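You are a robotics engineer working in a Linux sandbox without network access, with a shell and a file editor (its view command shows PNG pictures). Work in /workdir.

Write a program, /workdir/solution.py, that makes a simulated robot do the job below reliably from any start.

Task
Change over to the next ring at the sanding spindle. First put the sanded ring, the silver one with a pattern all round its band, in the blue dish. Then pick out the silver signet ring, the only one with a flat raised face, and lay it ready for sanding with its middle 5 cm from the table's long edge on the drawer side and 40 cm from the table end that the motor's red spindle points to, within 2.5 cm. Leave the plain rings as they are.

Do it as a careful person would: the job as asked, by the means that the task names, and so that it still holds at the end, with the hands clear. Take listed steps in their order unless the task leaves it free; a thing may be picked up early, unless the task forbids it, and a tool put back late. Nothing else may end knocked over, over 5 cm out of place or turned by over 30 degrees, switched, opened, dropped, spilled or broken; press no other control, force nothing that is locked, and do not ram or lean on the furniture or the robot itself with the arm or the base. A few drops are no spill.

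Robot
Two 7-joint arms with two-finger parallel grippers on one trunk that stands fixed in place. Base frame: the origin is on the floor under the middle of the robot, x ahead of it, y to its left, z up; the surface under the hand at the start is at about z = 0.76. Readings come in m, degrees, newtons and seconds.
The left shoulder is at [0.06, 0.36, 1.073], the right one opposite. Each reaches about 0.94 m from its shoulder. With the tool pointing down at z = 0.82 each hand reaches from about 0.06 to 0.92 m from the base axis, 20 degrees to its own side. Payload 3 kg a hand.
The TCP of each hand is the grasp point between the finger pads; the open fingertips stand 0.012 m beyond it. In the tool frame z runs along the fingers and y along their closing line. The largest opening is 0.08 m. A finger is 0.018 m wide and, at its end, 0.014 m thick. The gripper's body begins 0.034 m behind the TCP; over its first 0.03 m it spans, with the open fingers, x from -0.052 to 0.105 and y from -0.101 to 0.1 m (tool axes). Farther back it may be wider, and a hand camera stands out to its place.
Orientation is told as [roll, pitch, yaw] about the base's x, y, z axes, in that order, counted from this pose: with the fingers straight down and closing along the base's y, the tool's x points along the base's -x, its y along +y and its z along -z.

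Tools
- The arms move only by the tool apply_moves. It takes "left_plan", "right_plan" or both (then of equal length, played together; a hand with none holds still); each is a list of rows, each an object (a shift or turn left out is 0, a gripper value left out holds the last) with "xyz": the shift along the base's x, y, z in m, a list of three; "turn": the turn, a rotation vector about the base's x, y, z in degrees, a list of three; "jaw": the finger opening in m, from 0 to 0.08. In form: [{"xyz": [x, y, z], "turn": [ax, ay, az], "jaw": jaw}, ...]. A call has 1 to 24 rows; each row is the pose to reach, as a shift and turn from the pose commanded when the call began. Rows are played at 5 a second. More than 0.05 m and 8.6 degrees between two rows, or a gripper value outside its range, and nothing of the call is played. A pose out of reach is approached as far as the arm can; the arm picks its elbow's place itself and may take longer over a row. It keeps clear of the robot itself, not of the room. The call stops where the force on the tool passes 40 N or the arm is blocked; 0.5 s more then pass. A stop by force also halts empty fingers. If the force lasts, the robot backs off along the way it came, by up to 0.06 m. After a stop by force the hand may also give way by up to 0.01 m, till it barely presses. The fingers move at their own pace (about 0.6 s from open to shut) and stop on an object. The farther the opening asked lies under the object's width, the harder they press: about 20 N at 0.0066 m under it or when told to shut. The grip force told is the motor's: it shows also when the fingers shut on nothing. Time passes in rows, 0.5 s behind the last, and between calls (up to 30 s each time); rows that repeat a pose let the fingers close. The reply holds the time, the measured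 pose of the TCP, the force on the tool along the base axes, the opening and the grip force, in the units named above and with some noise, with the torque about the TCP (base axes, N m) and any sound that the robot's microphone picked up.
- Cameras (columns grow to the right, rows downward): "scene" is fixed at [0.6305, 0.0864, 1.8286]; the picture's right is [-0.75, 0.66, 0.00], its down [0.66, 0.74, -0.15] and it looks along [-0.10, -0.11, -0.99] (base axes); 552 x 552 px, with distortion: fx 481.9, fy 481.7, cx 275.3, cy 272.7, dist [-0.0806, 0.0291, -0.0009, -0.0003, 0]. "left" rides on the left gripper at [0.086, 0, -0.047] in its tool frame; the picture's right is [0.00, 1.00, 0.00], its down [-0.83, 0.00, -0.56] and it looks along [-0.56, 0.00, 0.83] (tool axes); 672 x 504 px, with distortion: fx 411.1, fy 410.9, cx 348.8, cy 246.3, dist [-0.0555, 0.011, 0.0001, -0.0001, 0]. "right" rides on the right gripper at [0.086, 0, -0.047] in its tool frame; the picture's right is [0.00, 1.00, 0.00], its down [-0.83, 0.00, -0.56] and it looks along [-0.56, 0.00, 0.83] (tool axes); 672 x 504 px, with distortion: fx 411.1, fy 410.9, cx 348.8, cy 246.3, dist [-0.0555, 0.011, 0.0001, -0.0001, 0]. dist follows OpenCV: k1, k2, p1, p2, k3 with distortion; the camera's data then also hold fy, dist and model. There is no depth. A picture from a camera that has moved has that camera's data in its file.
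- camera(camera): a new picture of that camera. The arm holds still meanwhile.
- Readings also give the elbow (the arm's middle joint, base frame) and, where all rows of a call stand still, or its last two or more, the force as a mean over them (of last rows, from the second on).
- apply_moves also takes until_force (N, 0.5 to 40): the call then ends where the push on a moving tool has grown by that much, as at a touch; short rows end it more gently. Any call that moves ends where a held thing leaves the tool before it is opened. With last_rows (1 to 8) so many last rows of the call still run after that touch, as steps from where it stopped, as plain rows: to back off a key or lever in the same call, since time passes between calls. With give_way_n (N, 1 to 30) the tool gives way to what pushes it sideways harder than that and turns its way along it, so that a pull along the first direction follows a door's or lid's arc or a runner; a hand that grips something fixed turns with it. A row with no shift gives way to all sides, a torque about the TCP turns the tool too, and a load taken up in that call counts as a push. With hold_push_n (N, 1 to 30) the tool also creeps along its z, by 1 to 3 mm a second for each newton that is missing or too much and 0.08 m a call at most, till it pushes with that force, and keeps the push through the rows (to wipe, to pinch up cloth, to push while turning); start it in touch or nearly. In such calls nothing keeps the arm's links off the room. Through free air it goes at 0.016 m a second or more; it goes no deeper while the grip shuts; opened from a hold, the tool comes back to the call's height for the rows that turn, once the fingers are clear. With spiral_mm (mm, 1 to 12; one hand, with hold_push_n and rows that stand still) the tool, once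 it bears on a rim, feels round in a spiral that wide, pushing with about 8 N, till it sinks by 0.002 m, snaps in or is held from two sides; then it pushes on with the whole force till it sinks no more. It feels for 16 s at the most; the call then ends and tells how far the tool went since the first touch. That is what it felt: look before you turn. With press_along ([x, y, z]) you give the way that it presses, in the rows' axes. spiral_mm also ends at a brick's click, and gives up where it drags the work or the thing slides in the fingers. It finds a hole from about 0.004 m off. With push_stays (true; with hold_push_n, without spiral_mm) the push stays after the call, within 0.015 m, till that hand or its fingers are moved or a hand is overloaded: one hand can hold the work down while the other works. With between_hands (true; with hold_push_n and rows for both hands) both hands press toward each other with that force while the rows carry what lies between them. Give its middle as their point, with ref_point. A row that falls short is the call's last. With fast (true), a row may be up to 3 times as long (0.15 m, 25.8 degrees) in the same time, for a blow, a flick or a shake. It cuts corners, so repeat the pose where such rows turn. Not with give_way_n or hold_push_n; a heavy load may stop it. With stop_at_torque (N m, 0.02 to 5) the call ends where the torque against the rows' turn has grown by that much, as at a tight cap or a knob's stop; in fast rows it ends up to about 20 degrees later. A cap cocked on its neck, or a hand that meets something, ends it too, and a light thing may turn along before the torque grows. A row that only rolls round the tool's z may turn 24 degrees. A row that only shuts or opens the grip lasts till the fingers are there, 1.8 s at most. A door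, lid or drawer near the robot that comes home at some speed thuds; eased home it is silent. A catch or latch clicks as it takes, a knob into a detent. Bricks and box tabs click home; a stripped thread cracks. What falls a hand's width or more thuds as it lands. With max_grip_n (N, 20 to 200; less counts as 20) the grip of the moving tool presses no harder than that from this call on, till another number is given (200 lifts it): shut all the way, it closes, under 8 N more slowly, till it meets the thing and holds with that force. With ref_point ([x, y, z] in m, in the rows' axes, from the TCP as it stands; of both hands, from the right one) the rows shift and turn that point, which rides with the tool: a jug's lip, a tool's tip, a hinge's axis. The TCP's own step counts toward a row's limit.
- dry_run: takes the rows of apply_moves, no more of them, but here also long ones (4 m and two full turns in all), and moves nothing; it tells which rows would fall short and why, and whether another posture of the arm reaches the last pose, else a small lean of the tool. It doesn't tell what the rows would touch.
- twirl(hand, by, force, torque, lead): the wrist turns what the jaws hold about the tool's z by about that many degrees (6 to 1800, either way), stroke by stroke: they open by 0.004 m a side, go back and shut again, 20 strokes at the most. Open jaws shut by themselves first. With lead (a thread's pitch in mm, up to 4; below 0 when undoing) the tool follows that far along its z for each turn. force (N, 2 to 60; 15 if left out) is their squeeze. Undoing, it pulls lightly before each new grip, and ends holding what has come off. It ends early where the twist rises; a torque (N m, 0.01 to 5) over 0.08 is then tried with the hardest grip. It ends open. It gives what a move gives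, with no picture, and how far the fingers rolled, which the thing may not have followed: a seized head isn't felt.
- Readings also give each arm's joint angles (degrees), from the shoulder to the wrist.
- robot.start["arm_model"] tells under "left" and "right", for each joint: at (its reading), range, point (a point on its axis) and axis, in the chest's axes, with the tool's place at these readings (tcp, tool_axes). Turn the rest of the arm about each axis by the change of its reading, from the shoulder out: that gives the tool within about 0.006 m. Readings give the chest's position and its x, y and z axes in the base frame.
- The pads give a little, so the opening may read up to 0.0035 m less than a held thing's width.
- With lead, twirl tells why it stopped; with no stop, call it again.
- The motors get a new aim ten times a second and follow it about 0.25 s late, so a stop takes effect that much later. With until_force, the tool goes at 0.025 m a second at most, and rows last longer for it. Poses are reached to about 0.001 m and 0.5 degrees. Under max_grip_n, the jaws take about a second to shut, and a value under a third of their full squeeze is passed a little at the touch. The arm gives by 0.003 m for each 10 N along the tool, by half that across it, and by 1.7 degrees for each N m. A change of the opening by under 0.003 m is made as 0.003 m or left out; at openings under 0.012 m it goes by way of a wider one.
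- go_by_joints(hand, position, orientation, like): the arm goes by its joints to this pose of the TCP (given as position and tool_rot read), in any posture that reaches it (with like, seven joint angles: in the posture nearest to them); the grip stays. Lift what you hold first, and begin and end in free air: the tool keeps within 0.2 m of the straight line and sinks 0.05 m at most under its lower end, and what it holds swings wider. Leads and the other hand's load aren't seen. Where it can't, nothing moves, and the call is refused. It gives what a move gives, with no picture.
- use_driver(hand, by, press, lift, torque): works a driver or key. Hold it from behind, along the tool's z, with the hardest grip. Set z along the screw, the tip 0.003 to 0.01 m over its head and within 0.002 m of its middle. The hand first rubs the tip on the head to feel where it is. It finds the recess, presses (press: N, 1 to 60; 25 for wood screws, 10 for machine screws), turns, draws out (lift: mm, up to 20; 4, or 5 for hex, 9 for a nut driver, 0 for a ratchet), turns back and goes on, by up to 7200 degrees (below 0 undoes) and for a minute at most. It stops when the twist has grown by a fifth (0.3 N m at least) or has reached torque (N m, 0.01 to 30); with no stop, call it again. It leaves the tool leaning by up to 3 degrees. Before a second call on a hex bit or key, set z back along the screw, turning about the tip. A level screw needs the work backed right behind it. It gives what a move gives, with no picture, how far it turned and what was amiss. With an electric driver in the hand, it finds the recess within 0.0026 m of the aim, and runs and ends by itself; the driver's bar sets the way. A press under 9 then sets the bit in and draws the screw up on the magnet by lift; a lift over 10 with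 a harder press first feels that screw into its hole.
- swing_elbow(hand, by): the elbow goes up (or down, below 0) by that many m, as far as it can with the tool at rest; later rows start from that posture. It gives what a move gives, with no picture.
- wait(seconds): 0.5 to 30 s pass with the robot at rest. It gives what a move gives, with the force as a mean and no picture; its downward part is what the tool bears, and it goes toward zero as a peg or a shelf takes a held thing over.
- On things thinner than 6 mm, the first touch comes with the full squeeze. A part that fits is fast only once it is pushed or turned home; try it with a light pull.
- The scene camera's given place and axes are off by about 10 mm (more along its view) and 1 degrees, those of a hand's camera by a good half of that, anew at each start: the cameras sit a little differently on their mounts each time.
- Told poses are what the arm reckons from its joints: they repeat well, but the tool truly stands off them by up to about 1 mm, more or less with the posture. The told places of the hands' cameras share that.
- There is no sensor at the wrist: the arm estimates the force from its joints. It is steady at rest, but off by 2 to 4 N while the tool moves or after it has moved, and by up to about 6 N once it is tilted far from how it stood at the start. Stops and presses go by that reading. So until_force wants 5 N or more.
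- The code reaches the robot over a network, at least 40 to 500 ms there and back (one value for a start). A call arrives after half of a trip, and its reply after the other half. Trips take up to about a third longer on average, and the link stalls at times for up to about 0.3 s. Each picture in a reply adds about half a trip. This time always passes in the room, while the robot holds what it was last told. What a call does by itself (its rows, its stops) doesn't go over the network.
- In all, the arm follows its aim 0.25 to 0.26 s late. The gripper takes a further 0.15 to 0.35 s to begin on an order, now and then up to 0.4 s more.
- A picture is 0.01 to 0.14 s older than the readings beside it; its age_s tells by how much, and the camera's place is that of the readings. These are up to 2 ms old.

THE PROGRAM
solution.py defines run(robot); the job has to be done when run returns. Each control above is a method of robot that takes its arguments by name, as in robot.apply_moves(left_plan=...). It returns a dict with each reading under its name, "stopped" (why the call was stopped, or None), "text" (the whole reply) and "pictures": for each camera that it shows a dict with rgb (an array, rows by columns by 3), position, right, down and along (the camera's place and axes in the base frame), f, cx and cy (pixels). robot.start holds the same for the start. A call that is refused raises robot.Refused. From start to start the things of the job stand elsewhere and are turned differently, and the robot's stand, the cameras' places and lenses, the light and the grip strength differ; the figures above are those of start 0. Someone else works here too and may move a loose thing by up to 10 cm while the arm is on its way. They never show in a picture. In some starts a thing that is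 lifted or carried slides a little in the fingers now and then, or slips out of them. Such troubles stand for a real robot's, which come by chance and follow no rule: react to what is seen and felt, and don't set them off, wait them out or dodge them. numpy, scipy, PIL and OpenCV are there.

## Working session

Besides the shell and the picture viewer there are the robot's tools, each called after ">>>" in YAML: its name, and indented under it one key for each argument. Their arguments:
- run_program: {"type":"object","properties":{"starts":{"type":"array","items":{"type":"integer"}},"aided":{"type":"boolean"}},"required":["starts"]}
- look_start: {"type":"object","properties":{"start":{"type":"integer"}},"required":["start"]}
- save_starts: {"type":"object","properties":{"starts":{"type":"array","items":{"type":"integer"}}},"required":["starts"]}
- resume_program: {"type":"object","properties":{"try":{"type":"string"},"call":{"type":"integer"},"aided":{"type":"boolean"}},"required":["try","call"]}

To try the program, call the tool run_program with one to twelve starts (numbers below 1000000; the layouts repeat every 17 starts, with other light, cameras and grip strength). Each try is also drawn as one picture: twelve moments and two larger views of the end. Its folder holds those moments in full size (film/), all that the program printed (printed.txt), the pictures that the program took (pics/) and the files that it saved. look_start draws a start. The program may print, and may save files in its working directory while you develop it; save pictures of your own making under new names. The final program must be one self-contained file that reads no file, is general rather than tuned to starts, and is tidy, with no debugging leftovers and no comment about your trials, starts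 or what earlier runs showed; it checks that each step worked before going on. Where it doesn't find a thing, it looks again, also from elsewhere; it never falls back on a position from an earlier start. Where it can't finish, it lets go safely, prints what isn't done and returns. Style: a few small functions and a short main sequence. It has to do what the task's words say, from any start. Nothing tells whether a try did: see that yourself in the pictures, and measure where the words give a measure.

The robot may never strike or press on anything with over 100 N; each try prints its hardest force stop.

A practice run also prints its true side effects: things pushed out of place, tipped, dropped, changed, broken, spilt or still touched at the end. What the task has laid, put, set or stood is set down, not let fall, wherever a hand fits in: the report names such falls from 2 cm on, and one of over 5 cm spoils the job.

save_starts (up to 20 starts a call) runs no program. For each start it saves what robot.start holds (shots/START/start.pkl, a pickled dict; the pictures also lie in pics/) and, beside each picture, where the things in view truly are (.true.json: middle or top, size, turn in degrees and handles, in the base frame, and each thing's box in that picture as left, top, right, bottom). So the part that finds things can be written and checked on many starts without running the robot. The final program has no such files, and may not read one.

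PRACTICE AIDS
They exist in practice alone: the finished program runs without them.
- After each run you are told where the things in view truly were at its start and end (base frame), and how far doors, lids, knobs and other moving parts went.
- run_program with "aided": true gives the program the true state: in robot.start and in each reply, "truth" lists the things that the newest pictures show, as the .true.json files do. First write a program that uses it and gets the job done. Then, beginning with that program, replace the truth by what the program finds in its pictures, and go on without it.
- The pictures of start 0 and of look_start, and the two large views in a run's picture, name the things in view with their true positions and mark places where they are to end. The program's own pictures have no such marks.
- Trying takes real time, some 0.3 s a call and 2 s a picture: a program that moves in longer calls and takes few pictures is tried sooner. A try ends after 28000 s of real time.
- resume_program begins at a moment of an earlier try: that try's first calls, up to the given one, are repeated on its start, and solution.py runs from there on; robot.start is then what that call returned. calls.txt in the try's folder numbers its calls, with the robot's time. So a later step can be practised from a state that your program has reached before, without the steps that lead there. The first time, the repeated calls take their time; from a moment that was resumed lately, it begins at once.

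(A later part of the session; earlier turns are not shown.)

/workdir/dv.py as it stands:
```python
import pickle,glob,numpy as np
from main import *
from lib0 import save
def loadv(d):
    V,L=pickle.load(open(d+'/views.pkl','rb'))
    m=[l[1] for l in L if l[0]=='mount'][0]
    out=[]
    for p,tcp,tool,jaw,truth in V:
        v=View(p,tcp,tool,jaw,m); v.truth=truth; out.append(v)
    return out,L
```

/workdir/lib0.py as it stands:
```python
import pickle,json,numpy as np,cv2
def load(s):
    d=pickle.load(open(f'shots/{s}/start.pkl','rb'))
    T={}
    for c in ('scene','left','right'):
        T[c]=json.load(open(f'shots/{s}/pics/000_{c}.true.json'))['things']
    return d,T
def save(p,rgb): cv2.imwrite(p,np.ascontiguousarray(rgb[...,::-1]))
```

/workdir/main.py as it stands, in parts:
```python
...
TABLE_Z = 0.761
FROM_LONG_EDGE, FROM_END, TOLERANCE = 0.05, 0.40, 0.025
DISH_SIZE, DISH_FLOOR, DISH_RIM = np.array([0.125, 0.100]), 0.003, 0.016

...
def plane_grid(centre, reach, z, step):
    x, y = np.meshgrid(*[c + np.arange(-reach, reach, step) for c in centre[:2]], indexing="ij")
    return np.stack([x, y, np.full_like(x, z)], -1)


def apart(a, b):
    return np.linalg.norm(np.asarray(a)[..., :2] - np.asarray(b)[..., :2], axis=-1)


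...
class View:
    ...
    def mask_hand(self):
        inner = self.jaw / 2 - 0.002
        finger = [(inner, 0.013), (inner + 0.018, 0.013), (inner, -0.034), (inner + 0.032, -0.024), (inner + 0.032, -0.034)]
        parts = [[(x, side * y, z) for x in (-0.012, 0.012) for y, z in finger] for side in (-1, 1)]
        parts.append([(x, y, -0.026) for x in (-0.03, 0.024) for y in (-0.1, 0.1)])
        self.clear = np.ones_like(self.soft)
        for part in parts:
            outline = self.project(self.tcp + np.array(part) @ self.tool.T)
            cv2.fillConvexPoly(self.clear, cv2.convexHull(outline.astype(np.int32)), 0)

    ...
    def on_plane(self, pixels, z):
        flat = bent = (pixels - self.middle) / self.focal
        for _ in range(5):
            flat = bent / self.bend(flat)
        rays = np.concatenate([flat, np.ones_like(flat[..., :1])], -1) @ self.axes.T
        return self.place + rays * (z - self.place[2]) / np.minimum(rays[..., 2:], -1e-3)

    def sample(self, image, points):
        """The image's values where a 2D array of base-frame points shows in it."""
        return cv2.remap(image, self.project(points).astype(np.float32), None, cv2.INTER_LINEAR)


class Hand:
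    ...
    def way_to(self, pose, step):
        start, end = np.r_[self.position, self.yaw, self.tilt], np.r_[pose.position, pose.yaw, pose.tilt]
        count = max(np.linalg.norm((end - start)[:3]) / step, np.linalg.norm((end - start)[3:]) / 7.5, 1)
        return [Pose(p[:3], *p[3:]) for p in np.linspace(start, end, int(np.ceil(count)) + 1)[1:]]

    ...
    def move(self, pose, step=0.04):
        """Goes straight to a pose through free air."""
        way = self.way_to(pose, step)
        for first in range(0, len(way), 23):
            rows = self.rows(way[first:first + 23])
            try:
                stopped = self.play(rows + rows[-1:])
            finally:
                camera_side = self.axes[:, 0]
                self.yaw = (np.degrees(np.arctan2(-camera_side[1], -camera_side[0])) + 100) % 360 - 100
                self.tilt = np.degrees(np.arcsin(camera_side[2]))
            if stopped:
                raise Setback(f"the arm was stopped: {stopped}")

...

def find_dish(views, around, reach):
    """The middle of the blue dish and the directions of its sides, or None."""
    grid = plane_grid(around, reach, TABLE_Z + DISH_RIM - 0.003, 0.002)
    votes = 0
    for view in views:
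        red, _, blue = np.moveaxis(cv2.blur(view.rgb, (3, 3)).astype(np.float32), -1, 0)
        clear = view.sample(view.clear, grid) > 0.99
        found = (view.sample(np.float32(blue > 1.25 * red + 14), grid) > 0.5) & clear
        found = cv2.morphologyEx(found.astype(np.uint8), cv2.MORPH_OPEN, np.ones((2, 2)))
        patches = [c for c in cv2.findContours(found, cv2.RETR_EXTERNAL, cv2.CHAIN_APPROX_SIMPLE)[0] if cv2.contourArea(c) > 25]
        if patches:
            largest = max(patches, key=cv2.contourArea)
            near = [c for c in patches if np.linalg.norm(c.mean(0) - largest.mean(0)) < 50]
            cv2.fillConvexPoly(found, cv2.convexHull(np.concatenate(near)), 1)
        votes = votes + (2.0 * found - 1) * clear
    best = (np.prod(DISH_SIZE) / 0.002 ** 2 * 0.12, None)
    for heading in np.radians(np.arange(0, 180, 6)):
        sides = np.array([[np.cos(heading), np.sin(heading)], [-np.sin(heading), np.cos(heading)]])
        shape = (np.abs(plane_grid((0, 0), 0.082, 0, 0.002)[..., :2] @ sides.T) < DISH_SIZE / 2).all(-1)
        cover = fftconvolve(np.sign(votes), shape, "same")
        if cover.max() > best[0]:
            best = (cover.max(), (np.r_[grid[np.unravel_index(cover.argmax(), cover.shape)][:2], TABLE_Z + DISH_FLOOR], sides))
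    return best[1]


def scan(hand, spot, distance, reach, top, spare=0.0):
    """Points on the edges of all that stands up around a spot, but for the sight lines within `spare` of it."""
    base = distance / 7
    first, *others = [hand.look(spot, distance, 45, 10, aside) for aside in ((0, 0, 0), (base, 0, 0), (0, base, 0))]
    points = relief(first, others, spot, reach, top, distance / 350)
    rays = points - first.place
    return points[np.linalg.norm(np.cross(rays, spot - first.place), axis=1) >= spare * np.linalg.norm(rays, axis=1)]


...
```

```bash
cd /workdir && for s in 113 115 118; do echo == $s; grep -E "find_dish|TRUTH.*dish for|mv#(2[5-9]|3[0-9]) " runs/009_start$s/log.txt | cut -c1-150; done; python3 - <<'E'
from dv import *
rows=[]
for s in (113,115,118):
    V,L=loadv('runs/009_start%d'%s)
    rows.append(np.hstack([cv2.resize(v.rgb,None,fx=.6,fy=.6,interpolation=cv2.INTER_AREA) for v in V[17:21]]))
save('viz/e.png',np.vstack(rows))
E
```

```text
== 113
      TRUTH dish for sanded rings ((0.669, -0.235, 0.769), 0)
find_dish ((V0, V1, V2, V3), (0.6, -0.1), 0.42) -> ([0.674, -0.232, 0.764], [[0.5878, 0.809], [-0.809, 0.5878]]) [0.3s]
find_dish ((V10, V11, V12), [0.4192, 0.1509, 0.7738], 0.15) -> None [0.1s]
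   mv#25 t87.7 13 {}  [0.6736, -0.2317, 0.809] [-0.5, -13.9, 9.9] w 0.023 g 26.7 F [1.2, 0.7, 2.5]  
find_dish ((V17), [0.674, -0.232, 0.764], 0.22) -> ([0.658, -0.26, 0.764], [[0.809, 0.5878], [-0.5878, 0.809]]) [0.1s]
   mv#26 t90.1 2 {}  [0.6584, -0.2604, 0.8086] [0.0, -13.9, 9.8] w 0.023 g 27.1 F [0.9, 2.1, 1.6]  
find_dish ((V18), [0.658, -0.26, 0.764], 0.22) -> None [0.1s]
find_dish ((V19), [0.658, -0.26, 0.764], 0.22) -> ([0.672, -0.232, 0.764], [[0.5878, 0.809], [-0.809, 0.5878]]) [0.1s]
   mv#28 t95.0 3 {}  [0.6723, -0.2321, 0.8091] [0.1, -14.0, 9.8] w 0.023 g 27.3 F [-0.1, -0.2, 1.1]  
find_dish ((V20), [0.672, -0.232, 0.764], 0.22) -> ([0.658, -0.26, 0.764], [[0.809, 0.5878], [-0.5878, 0.809]]) [0.1s]
   mv#29 t97.3 2 {}  [0.6578, -0.2603, 0.8089] [0.1, -13.9, 10.3] w 0.023 g 26.8 F [1.0, 1.2, 1.7]  
find_dish ((V21), [0.658, -0.26, 0.764], 0.22) -> None [0.1s]
find_dish ((V22), [0.658, -0.26, 0.764], 0.22) -> ([0.672, -0.232, 0.764], [[0.5878, 0.809], [-0.809, 0.5878]]) [0.1s]
   mv#31 t102.3 3 {}  [0.6724, -0.233, 0.8084] [0.1, -13.9, 9.8] w 0.023 g 26.6 F [1.7, 0.0, 2.1]  
find_dish ((V23), [0.672, -0.232, 0.764], 0.22) -> ([0.658, -0.26, 0.764], [[0.809, 0.5878], [-0.5878, 0.809]]) [0.1s]
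   mv#32 t104.5 2 {}  [0.6581, -0.2595, 0.8092] [0.1, -13.9, 10.3] w 0.023 g 27.2 F [0.8, 0.2, 1.5]  
find_dish ((V24), [0.658, -0.26, 0.764], 0.22) -> None [0.1s]
   mv#33 t108.0 9 {'until_force': 6}  [0.665, -0.2584, 0.78] [0.1, -13.9, 10.3] w 0.023 g 26.8 F [0.2, 1.2, 1.5] stopped in row 8 (right hand): the fo
   mv#34 t110.5 5 {} 0.032 [0.6651, -0.2582, 0.78] [-0.4, -14.0, 10.4] w 0.032 g 0.1 F [1.2, 1.1, 1.5]  
   mv#36 t115.2 5 {} 0.08 [0.6381, -0.2621, 0.8875] [-0.4, -14.0, 10.4] w 0.08 g 0.0 F [1.3, 0.2, 2.7]  
== 115
      TRUTH dish for sanded rings ((0.721, -0.165, 0.769), 0)
find_dish ((V0, V1, V2, V3), (0.6, -0.1), 0.42) -> ([0.726, -0.162, 0.764], [[0.9511, 0.309], [-0.309, 0.9511]]) [0.3s]
find_dish ((V10, V11, V12), [0.4196, 0.2008, 0.7745], 0.15) -> None [0.1s]
   mv#25 t71.8 18 {}  [0.7263, -0.1619, 0.8095] [0.2, -7.2, 10.1] w 0.0231 g 24.0 F [0.6, 1.0, 0.6]  
find_dish ((V17), [0.726, -0.162, 0.764], 0.22) -> ([0.7, -0.166, 0.764], [[0.9781, 0.2079], [-0.2079, 0.9781]]) [0.1s]
   mv#26 t73.1 2 {}  [0.6995, -0.1659, 0.8085] [0.3, -7.1, 10.0] w 0.0231 g 24.3 F [0.5, 1.5, 1.3]  
find_dish ((V18), [0.7, -0.166, 0.764], 0.22) -> ([0.734, -0.156, 0.764], [[0.9511, 0.309], [-0.309, 0.9511]]) [0.1s]
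   mv#27 t74.4 2 {}  [0.7339, -0.1565, 0.8088] [-0.2, -7.3, 10.1] w 0.0231 g 24.0 F [0.7, -1.0, 0.9]  
find_dish ((V19), [0.734, -0.156, 0.764], 0.22) -> ([0.708, -0.164, 0.764], [[0.9781, 0.2079], [-0.2079, 0.9781]]) [0.1s]
   mv#28 t75.8 2 {}  [0.7078, -0.1638, 0.8096] [-0.2, -7.3, 10.1] w 0.0231 g 23.7 F [1.0, -0.6, 1.8]  
find_dish ((V20), [0.708, -0.164, 0.764], 0.22) -> ([0.734, -0.158, 0.764], [[0.9511, 0.309], [-0.309, 0.9511]]) [0.1s]
   mv#29 t77.1 2 {}  [0.7341, -0.1579, 0.8084] [0.3, -7.2, 9.6] w 0.0231 g 24.3 F [-0.2, -0.4, 0.8]  
find_dish ((V21), [0.734, -0.158, 0.764], 0.22) -> ([0.708, -0.164, 0.764], [[0.9781, 0.2079], [-0.2079, 0.9781]]) [0.1s]
   mv#30 t78.4 2 {}  [0.7085, -0.1639, 0.8092] [-0.2, -7.3, 10.1] w 0.0231 g 24.5 F [0.7, -0.2, 1.6]  
find_dish ((V22), [0.708, -0.164, 0.764], 0.22) -> ([0.732, -0.158, 0.764], [[0.9511, 0.309], [-0.309, 0.9511]]) [0.1s]
   mv#31 t79.8 2 {}  [0.7312, -0.1582, 0.8091] [-0.2, -7.3, 10.1] w 0.0231 g 24.4 F [0.1, 2.4, 1.3]  
find_dish ((V23), [0.732, -0.158, 0.764], 0.22) -> ([0.706, -0.164, 0.764], [[0.9781, 0.2079], [-0.2079, 0.9781]]) [0.1s]
   mv#32 t81.1 2 {}  [0.7071, -0.1635, 0.8096] [0.3, -7.1, 10.1] w 0.0231 g 24.3 F [-0.4, -0.5, 1.6]  
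find_dish ((V24), [0.706, -0.164, 0.764], 0.22) -> ([0.728, -0.16, 0.764], [[0.9511, 0.309], [-0.309, 0.9511]]) [0.1s]
   mv#33 t83.5 9 {'until_force': 6}  [0.7103, -0.1628, 0.7813] [0.3, -7.1, 10.0] w 0.0231 g 23.8 F [0.7, 0.1, 2.4] stopped in row 8 (right hand): the 
   mv#34 t85.4 5 {} 0.032 [0.7103, -0.1628, 0.7813] [0.3, -7.1, 10.0] w 0.032 g 0.0 F [0.5, -0.1, 2.2]  
   mv#36 t89.6 5 {} 0.08 [0.6967, -0.1658, 0.8903] [0.3, -7.1, 10.0] w 0.0799 g 0.2 F [1.3, 0.1, 1.6]  
== 118
      TRUTH dish for sanded rings ((0.735, -0.251, 0.769), 0)
find_dish ((V0, V1, V2, V3), (0.6, -0.1), 0.42) -> ([0.742, -0.25, 0.764], [[0.9781, 0.2079], [-0.2079, 0.9781]]) [0.3s]
find_dish ((V13, V14, V15), [0.4705, 0.0994, 0.7748], 0.15) -> None [0.1s]
   mv#25 t89.0 8 {'until_force': 7}  [0.4686, 0.098, 0.7779] [0.2, -14.4, 35.7] w 0.0305 g 0.0 F [-1.4, 1.5, 1.0]  
   mv#26 t91.3 5 {} 0.0 [0.4686, 0.0979, 0.778] [0.2, -14.4, 35.7] w 0.0228 g 34.9 F [-1.6, 1.4, 1.1]  
   mv#27 t93.2 5 {}  [0.4622, 0.0927, 0.8078] [0.2, -14.4, 35.7] w 0.0228 g 35.6 F [-1.7, 1.1, -0.1]  
   mv#28 t94.6 2 {}  [0.4621, 0.0929, 0.8188] [-0.1, -13.9, 35.7] w 0.0228 g 35.0 F [-2.7, 1.4, -0.7]  
   mv#29 t98.3 13 {}  [0.7421, -0.2498, 0.8191] [0.1, -14.6, 10.3] w 0.0225 g 34.3 F [-1.8, 2.4, 0.5]  
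   mv#30 t99.7 2 {}  [0.742, -0.2505, 0.8089] [0.1, -14.4, 9.7] w 0.0225 g 35.0 F [-1.9, 1.2, 0.1]  
find_dish ((V20), [0.742, -0.25, 0.764], 0.22) -> ([0.726, -0.25, 0.764], [[0.9781, 0.2079], [-0.2079, 0.9781]]) [0.1s]
   mv#31 t101.7 2 {}  [0.7258, -0.2492, 0.8096] [-0.2, -13.9, 9.8] w 0.0225 g 34.7 F [-1.4, 1.1, -0.3]  
find_dish ((V21), [0.726, -0.25, 0.764], 0.22) -> ([0.742, -0.25, 0.764], [[0.9945, 0.1045], [-0.1045, 0.9945]]) [0.1s]
   mv#32 t103.8 2 {}  [0.7422, -0.2506, 0.8087] [0.3, -14.2, 10.2] w 0.0225 g 35.2 F [-2.3, 1.2, 0.7]  
find_dish ((V22), [0.742, -0.25, 0.764], 0.22) -> ([0.726, -0.25, 0.764], [[0.9945, 0.1045], [-0.1045, 0.9945]]) [0.1s]
   mv#33 t106.0 2 {}  [0.7263, -0.2499, 0.8092] [-0.1, -14.0, 10.3] w 0.0225 g 35.3 F [-2.1, 1.0, 0.7]  
find_dish ((V23), [0.726, -0.25, 0.764], 0.22) -> ([0.744, -0.248, 0.764], [[0.9781, 0.2079], [-0.2079, 0.9781]]) [0.1s]
   mv#34 t108.1 2 {}  [0.744, -0.2476, 0.8089] [-0.2, -13.9, 9.8] w 0.0225 g 34.7 F [-1.8, 0.7, 0.2]  
find_dish ((V24), [0.744, -0.248, 0.764], 0.22) -> ([0.728, -0.25, 0.764], [[0.9781, 0.2079], [-0.2079, 0.9781]]) [0.1s]
   mv#35 t110.2 2 {}  [0.728, -0.2508, 0.8086] [0.3, -14.1, 9.7] w 0.0225 g 34.8 F [-2.2, 1.8, -0.2]  
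find_dish ((V25), [0.728, -0.25, 0.764], 0.22) -> ([0.742, -0.248, 0.764], [[0.9781, 0.2079], [-0.2079, 0.9781]]) [0.1s]
   mv#36 t112.2 2 {}  [0.7414, -0.2469, 0.8095] [-0.2, -13.9, 10.4] w 0.0225 g 35.1 F [-2.1, 0.3, -0.7]  
find_dish ((V26), [0.742, -0.248, 0.764], 0.22) -> ([0.726, -0.252, 0.764], [[0.9781, 0.2079], [-0.2079, 0.9781]]) [0.1s]
   mv#37 t114.3 2 {}  [0.7261, -0.253, 0.8088] [-0.1, -13.9, 9.8] w 0.0225 g 35.0 F [-1.5, 1.1, 0.9]  
find_dish ((V27), [0.726, -0.252, 0.764], 0.22) -> ([0.744, -0.248, 0.764], [[0.9781, 0.2079], [-0.2079, 0.9781]]) [0.1s]
   mv#38 t117.6 9 {'until_force': 6}  [0.7337, -0.2519, 0.7842] [-0.2, -14.1, 9.8] w 0.0225 g 34.0 F [-2.0, 0.7, -0.1] stopped in row 8 (right hand): 
   mv#39 t119.9 5 {} 0.032 [0.7326, -0.2516, 0.783] [-0.2, -14.1, 9.8] w 0.0326 g 0.1 F [-1.3, 1.2, 0.0]  
```

View /workdir/viz/e.png

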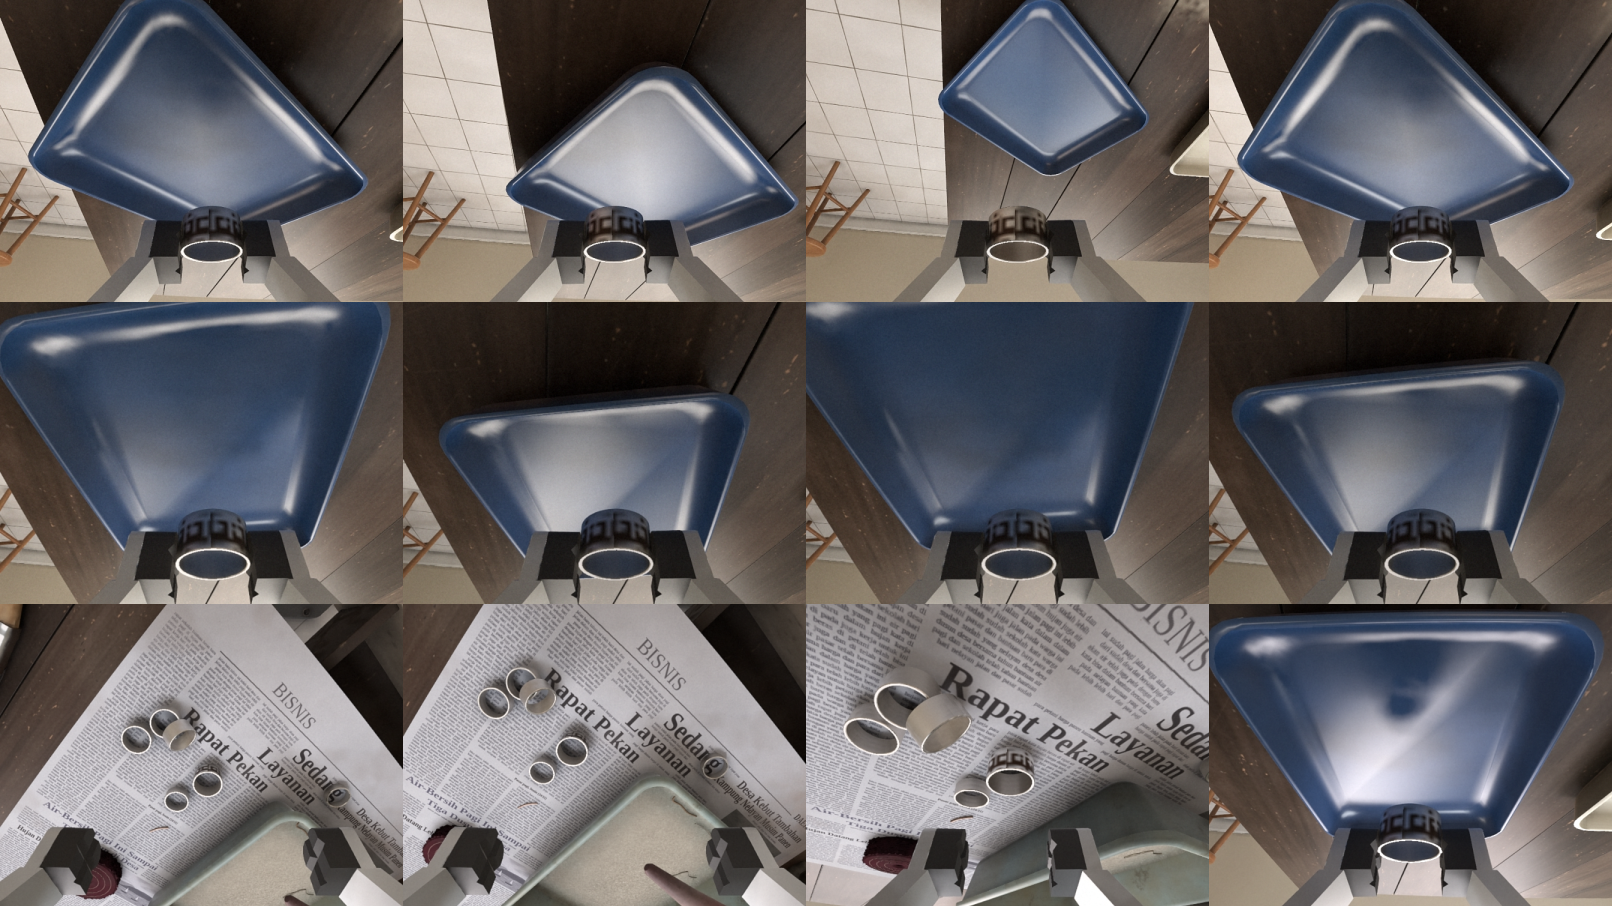

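```bash
cd /workdir && python3 - <<'E'
s=open('main.py').read()
a=s.index('def find_dish'); b=s.index('def scan')
s=s[:a]+'''def blue_outline(view):
    """A mask of the largest blue thing in a view, with its patches of glare filled in."""
    red, _, blue = np.moveaxis(cv2.blur(view.rgb, (3, 3)).astype(np.float32), -1, 0)
    found = cv2.morphologyEx(np.uint8((blue > 1.3 * red + 10) & (view.clear > 0)), cv2.MORPH_OPEN, np.ones((3, 3)))
    _, labels = cv2.connectedComponents(cv2.dilate(found, np.ones((41, 41))))
    mask = np.zeros_like(view.soft)
    if found.any():
        largest = found * (labels == np.bincount(labels[found > 0]).argmax())
        cv2.fillConvexPoly(mask, cv2.convexHull(cv2.findNonZero(largest)), 1)
    return mask


def find_dish(views, around, reach):
    """The middle of the blue dish and the directions of its sides, or None."""
    grid = plane_grid(around, reach, TABLE_Z + DISH_RIM, 0.002)
    votes = np.sign(sum((2 * view.sample(blue_outline(view), grid) - 1) * (view.sample(view.clear, grid) > 0.99) for view in views))
    best = (0.2, None)
    for heading in np.radians(np.arange(0, 180, 6)):
        sides = np.array([[np.cos(heading), np.sin(heading)], [-np.sin(heading), np.cos(heading)]])
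        shape = (np.abs(plane_grid((0, 0), 0.081, 0, 0.002)[..., :2] @ sides.T) < DISH_SIZE / 2).all(-1)
        cover = fftconvolve(votes, shape / shape.sum(), "same") - 0.2 * apart(grid, around)
        if cover.max() > best[0]:
            best = (cover.max(), (np.r_[grid[np.unravel_index(cover.argmax(), cover.shape)][:2], TABLE_Z + DISH_FLOOR], sides))
    return best[1]


'''+s[b:]
s=s.replace('np.array([0.125, 0.100]), 0.003, 0.016','np.array([0.125, 0.100]), 0.003, 0.017')
open('main.py','w').write(s)
E
cat > t_dish.py <<'E'
from dv import *
import sys
for d in sorted(glob.glob('runs/00[789]_*')):
    V,L=loadv(d)
    T=[t for v in V for t in v.truth or [] if 'dish for' in t['name']][0]; c=np.array(T['centre'])
    e=lambda r: None if r is None else np.round((r[0]-c)[:2]*1e3).astype(int).tolist()
    r0=find_dish(V[:4],(0.6,-0.1),0.42)
    out=[e(find_dish([v],v.tcp,0.22)) for v in V if v.jaw<0.026 and apart(v.tcp,c)<0.1]
    ins=[v for v in V[17:24] if v.jaw>0.07 and apart(v.tcp,c)<0.06][:3]
    print(d[5:],e(r0),out,'|',e(find_dish(ins,c,0.15)) if ins else '', sum(find_dish([v],v.tcp,0.22) is not None for v in V[4:17]))
E
python3 t_dish.py
```

```text
007_start0 [-1, 1] [[1, 1]] | [0, 0] 0
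007_start1 [0, 0] [[2, 0]] | [0, 0] 0
007_start2 [0, 0] [[0, 2]] | [0, 0] 0
008_start1 [0, 0] [[2, 0]] | [0, 0] 0
008_start3 [0, 2] [[-21, 4]] | [0, 0] 0
008_start4 [1, 3] [[1, 1]] | [0, 2] 0
008_start5 [0, 1] [[2, 1]] | [0, 0] 0
008_start6 [0, 0] [[1, 0]] | [0, 0] 0
008_start7 [-1, 1] [[-1, 1]] | [0, 0] 0
008_start8 [0, 1] [[2, 3]] | [2, 2] 0
009_start111 [-3, 3] [[-1, 1]] | [0, 0] 0
009_start112 [-1, 1] [[1, 1]] | [0, 0] 0
009_start113 [-1, 1] [[-1, 3], None, [-2, -1], [1, 1], None, [-1, 0], [-1, 2], None] |  0
009_start114 [-3, 0] [[-1, 2]] | [0, 0] 0
009_start115 [-1, 1] [[-27, -7], None, [-19, -3], [1, -1], [-19, -5], [2, -1], [-22, -5], [0, 2]] |  0
009_start116 [0, 1] [[0, 1]] | [0, 0] 0
009_start117 [1, 2] [[2, 0]] | [2, 2] 0
009_start118 [1, -1] [[-15, -3], None, [-17, -4], None, [-15, -5], None, [-18, -4], None] |  0
```

```bash
cd /workdir && python3 - <<'E'
from dv import *
a=[];b=[]
for s,i in ((115,17),(115,18),(118,20),(118,21)):
    V,L=loadv('runs/009_start%d'%s); v=V[i]
    m=blue_outline(v); im=v.rgb.copy(); im[...,1]=np.where(m>0,im[...,1]//2+100,im[...,1]); im[v.clear==0]//=3
    a.append(cv2.resize(im,(480,360)))
    g=plane_grid(v.tcp,0.12,TABLE_Z+DISH_RIM,0.0005); b.append(v.sample(im,g)[::-1,::-1])
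save('viz/e.png',np.vstack([np.hstack(a),np.hstack(b)]))
E
```

```text
(no output)
```

View /workdir/viz/e.png

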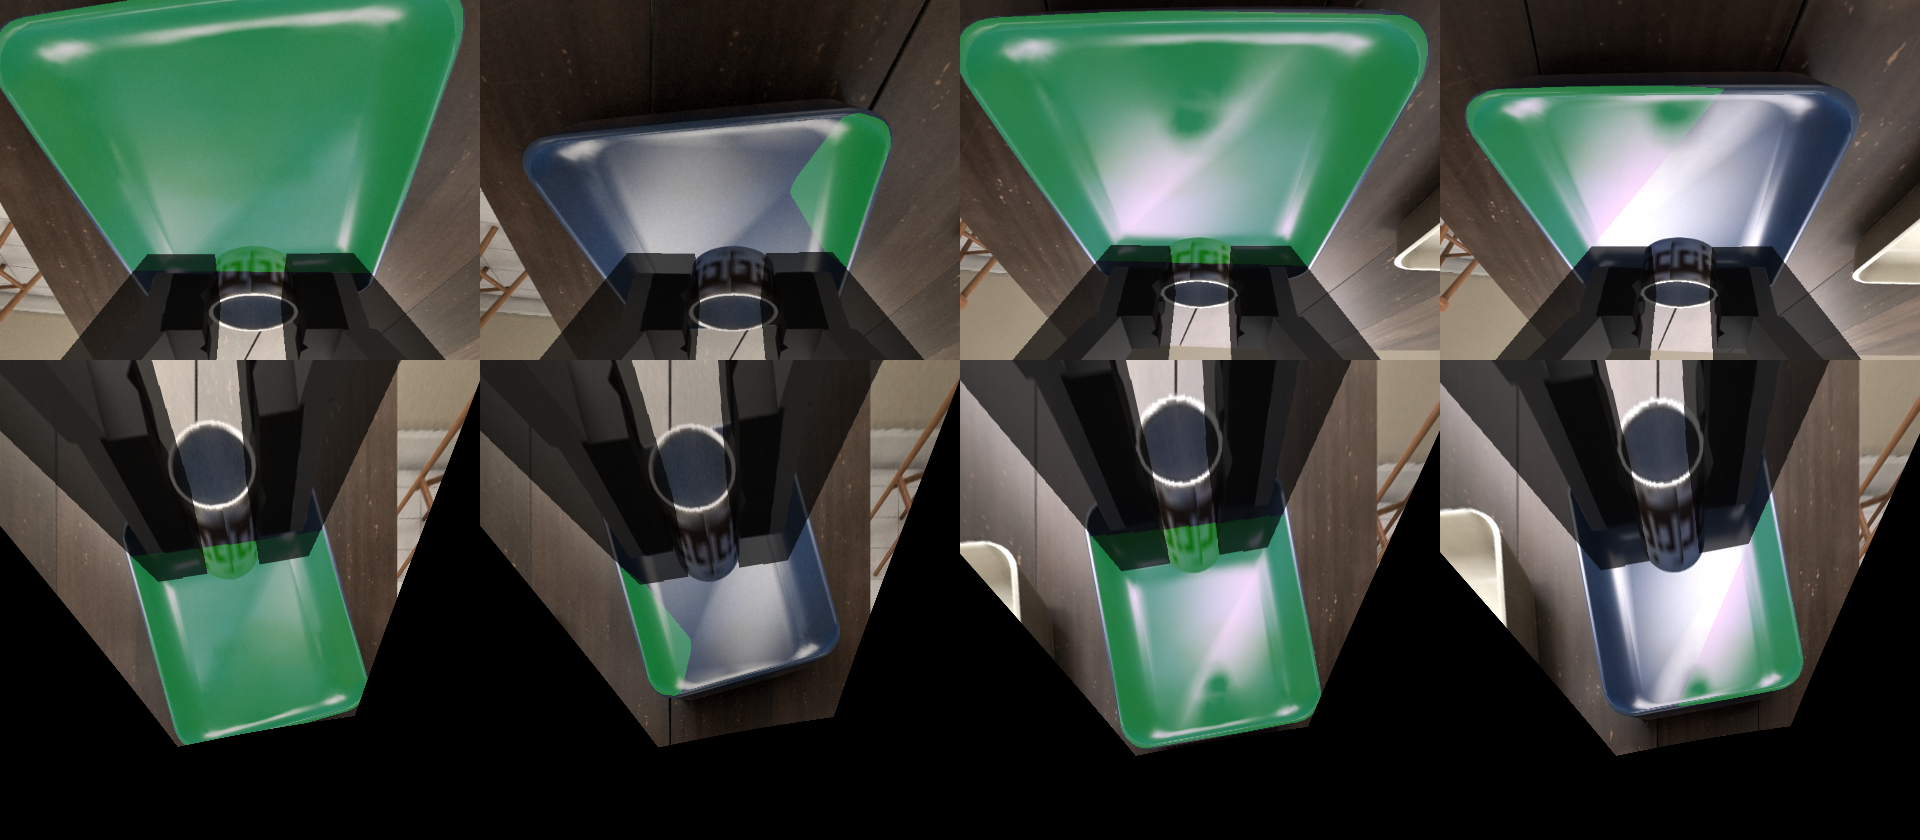

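```bash
cd /workdir && python3 - <<'E'
s=open('main.py').read()
a=s.index('def blue_outline'); b=s.index('def find_dish')
s=s[:a]+'''def blue_outline(view):
    """A mask of the largest blue thing in a view, with its patches of glare filled in."""
    red, _, blue = np.moveaxis(cv2.blur(view.rgb, (3, 3)).astype(np.float32), -1, 0)
    found = cv2.morphologyEx(np.uint8((blue > 1.25 * red + 10) & (view.clear > 0)), cv2.MORPH_OPEN, np.ones((3, 3)))
    _, labels, sizes, middles = cv2.connectedComponentsWithStats(found)
    areas, places = sizes[1:, cv2.CC_STAT_AREA], view.on_plane(middles[1:], TABLE_Z + DISH_RIM)
    mask = np.zeros_like(view.soft)
    if len(areas):
        parts = 1 + np.flatnonzero((apart(places, places[areas.argmax()]) < DISH_SIZE.max()) & (areas > 0.03 * areas.max()))
        cv2.fillConvexPoly(mask, cv2.convexHull(cv2.findNonZero(np.uint8(np.isin(labels, parts)))), 1)
    return mask


'''+s[b:]
s=s.replace('''        self.clear = np.ones_like(self.soft)
''','''        if self.jaw < 0.026:
            parts.append([(x, y, z) for x in (-0.014, 0.014) for y in (-0.014, 0.014) for z in (-0.034, 0.018)])
        self.clear = np.ones_like(self.soft)
''')
open('main.py','w').write(s)
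E
python3 t_dish.py
```

```text
007_start0 [-1, 1] [[1, 1]] | [0, 0] 0
007_start1 [0, 0] [[2, 0]] | [0, 0] 0
007_start2 [0, 0] [[2, 2]] | [0, 0] 0
008_start1 [0, 0] [[2, 0]] | [0, 0] 0
008_start3 [0, 2] [[1, 4]] | [0, 0] 0
008_start4 [1, 3] [[1, 1]] | [0, 2] 0
008_start5 [0, -1] [[2, 1]] | [0, 0] 0
008_start6 [0, 0] [[1, 0]] | [0, 0] 0
008_start7 [-1, -1] [[-1, 1]] | [0, 0] 0
008_start8 [0, 1] [[2, 1]] | [2, 2] 0
009_start111 [-1, 1] [[-1, 1]] | [0, 2] 0
009_start112 [-1, 1] [[1, 1]] | [0, 0] 0
009_start113 [-1, 1] [[1, 1], [1, 3], [-2, -1], [1, 1], [1, 3], [-3, -2], [1, 2], [1, 2]] |  0
009_start114 [-3, 2] [[1, 2]] | [0, 2] 0
009_start115 [-1, 1] [[-1, 1], [1, 3], [3, 3], [1, 1], [5, 3], [2, 3], [-2, 1], [0, 2]] |  0
009_start116 [0, 1] [[2, 1]] | [0, 0] 0
009_start117 [1, 2] [[2, 2]] | [2, 2] 0
009_start118 [1, -1] [[3, 1], [3, 0], [1, 0], [1, -1], [1, -1], [3, 0], [2, 0], [1, 0]] |  0
```

```bash
cd /workdir && python3 - <<'E'
s=open('main.py').read()
def rep(a,b):
    global s
    assert s.count(a)==1,(s.count(a),a)
    s=s.replace(a,b)
rep('''        way = self.way_to(pose, step)
''','''        way = self.way_to(pose, min(step, 0.025) if self.holding else step)
''')
open('main.py','w').write(s)
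E
cat main.py dbg.py > solution.py
```

```text
(no output)
```

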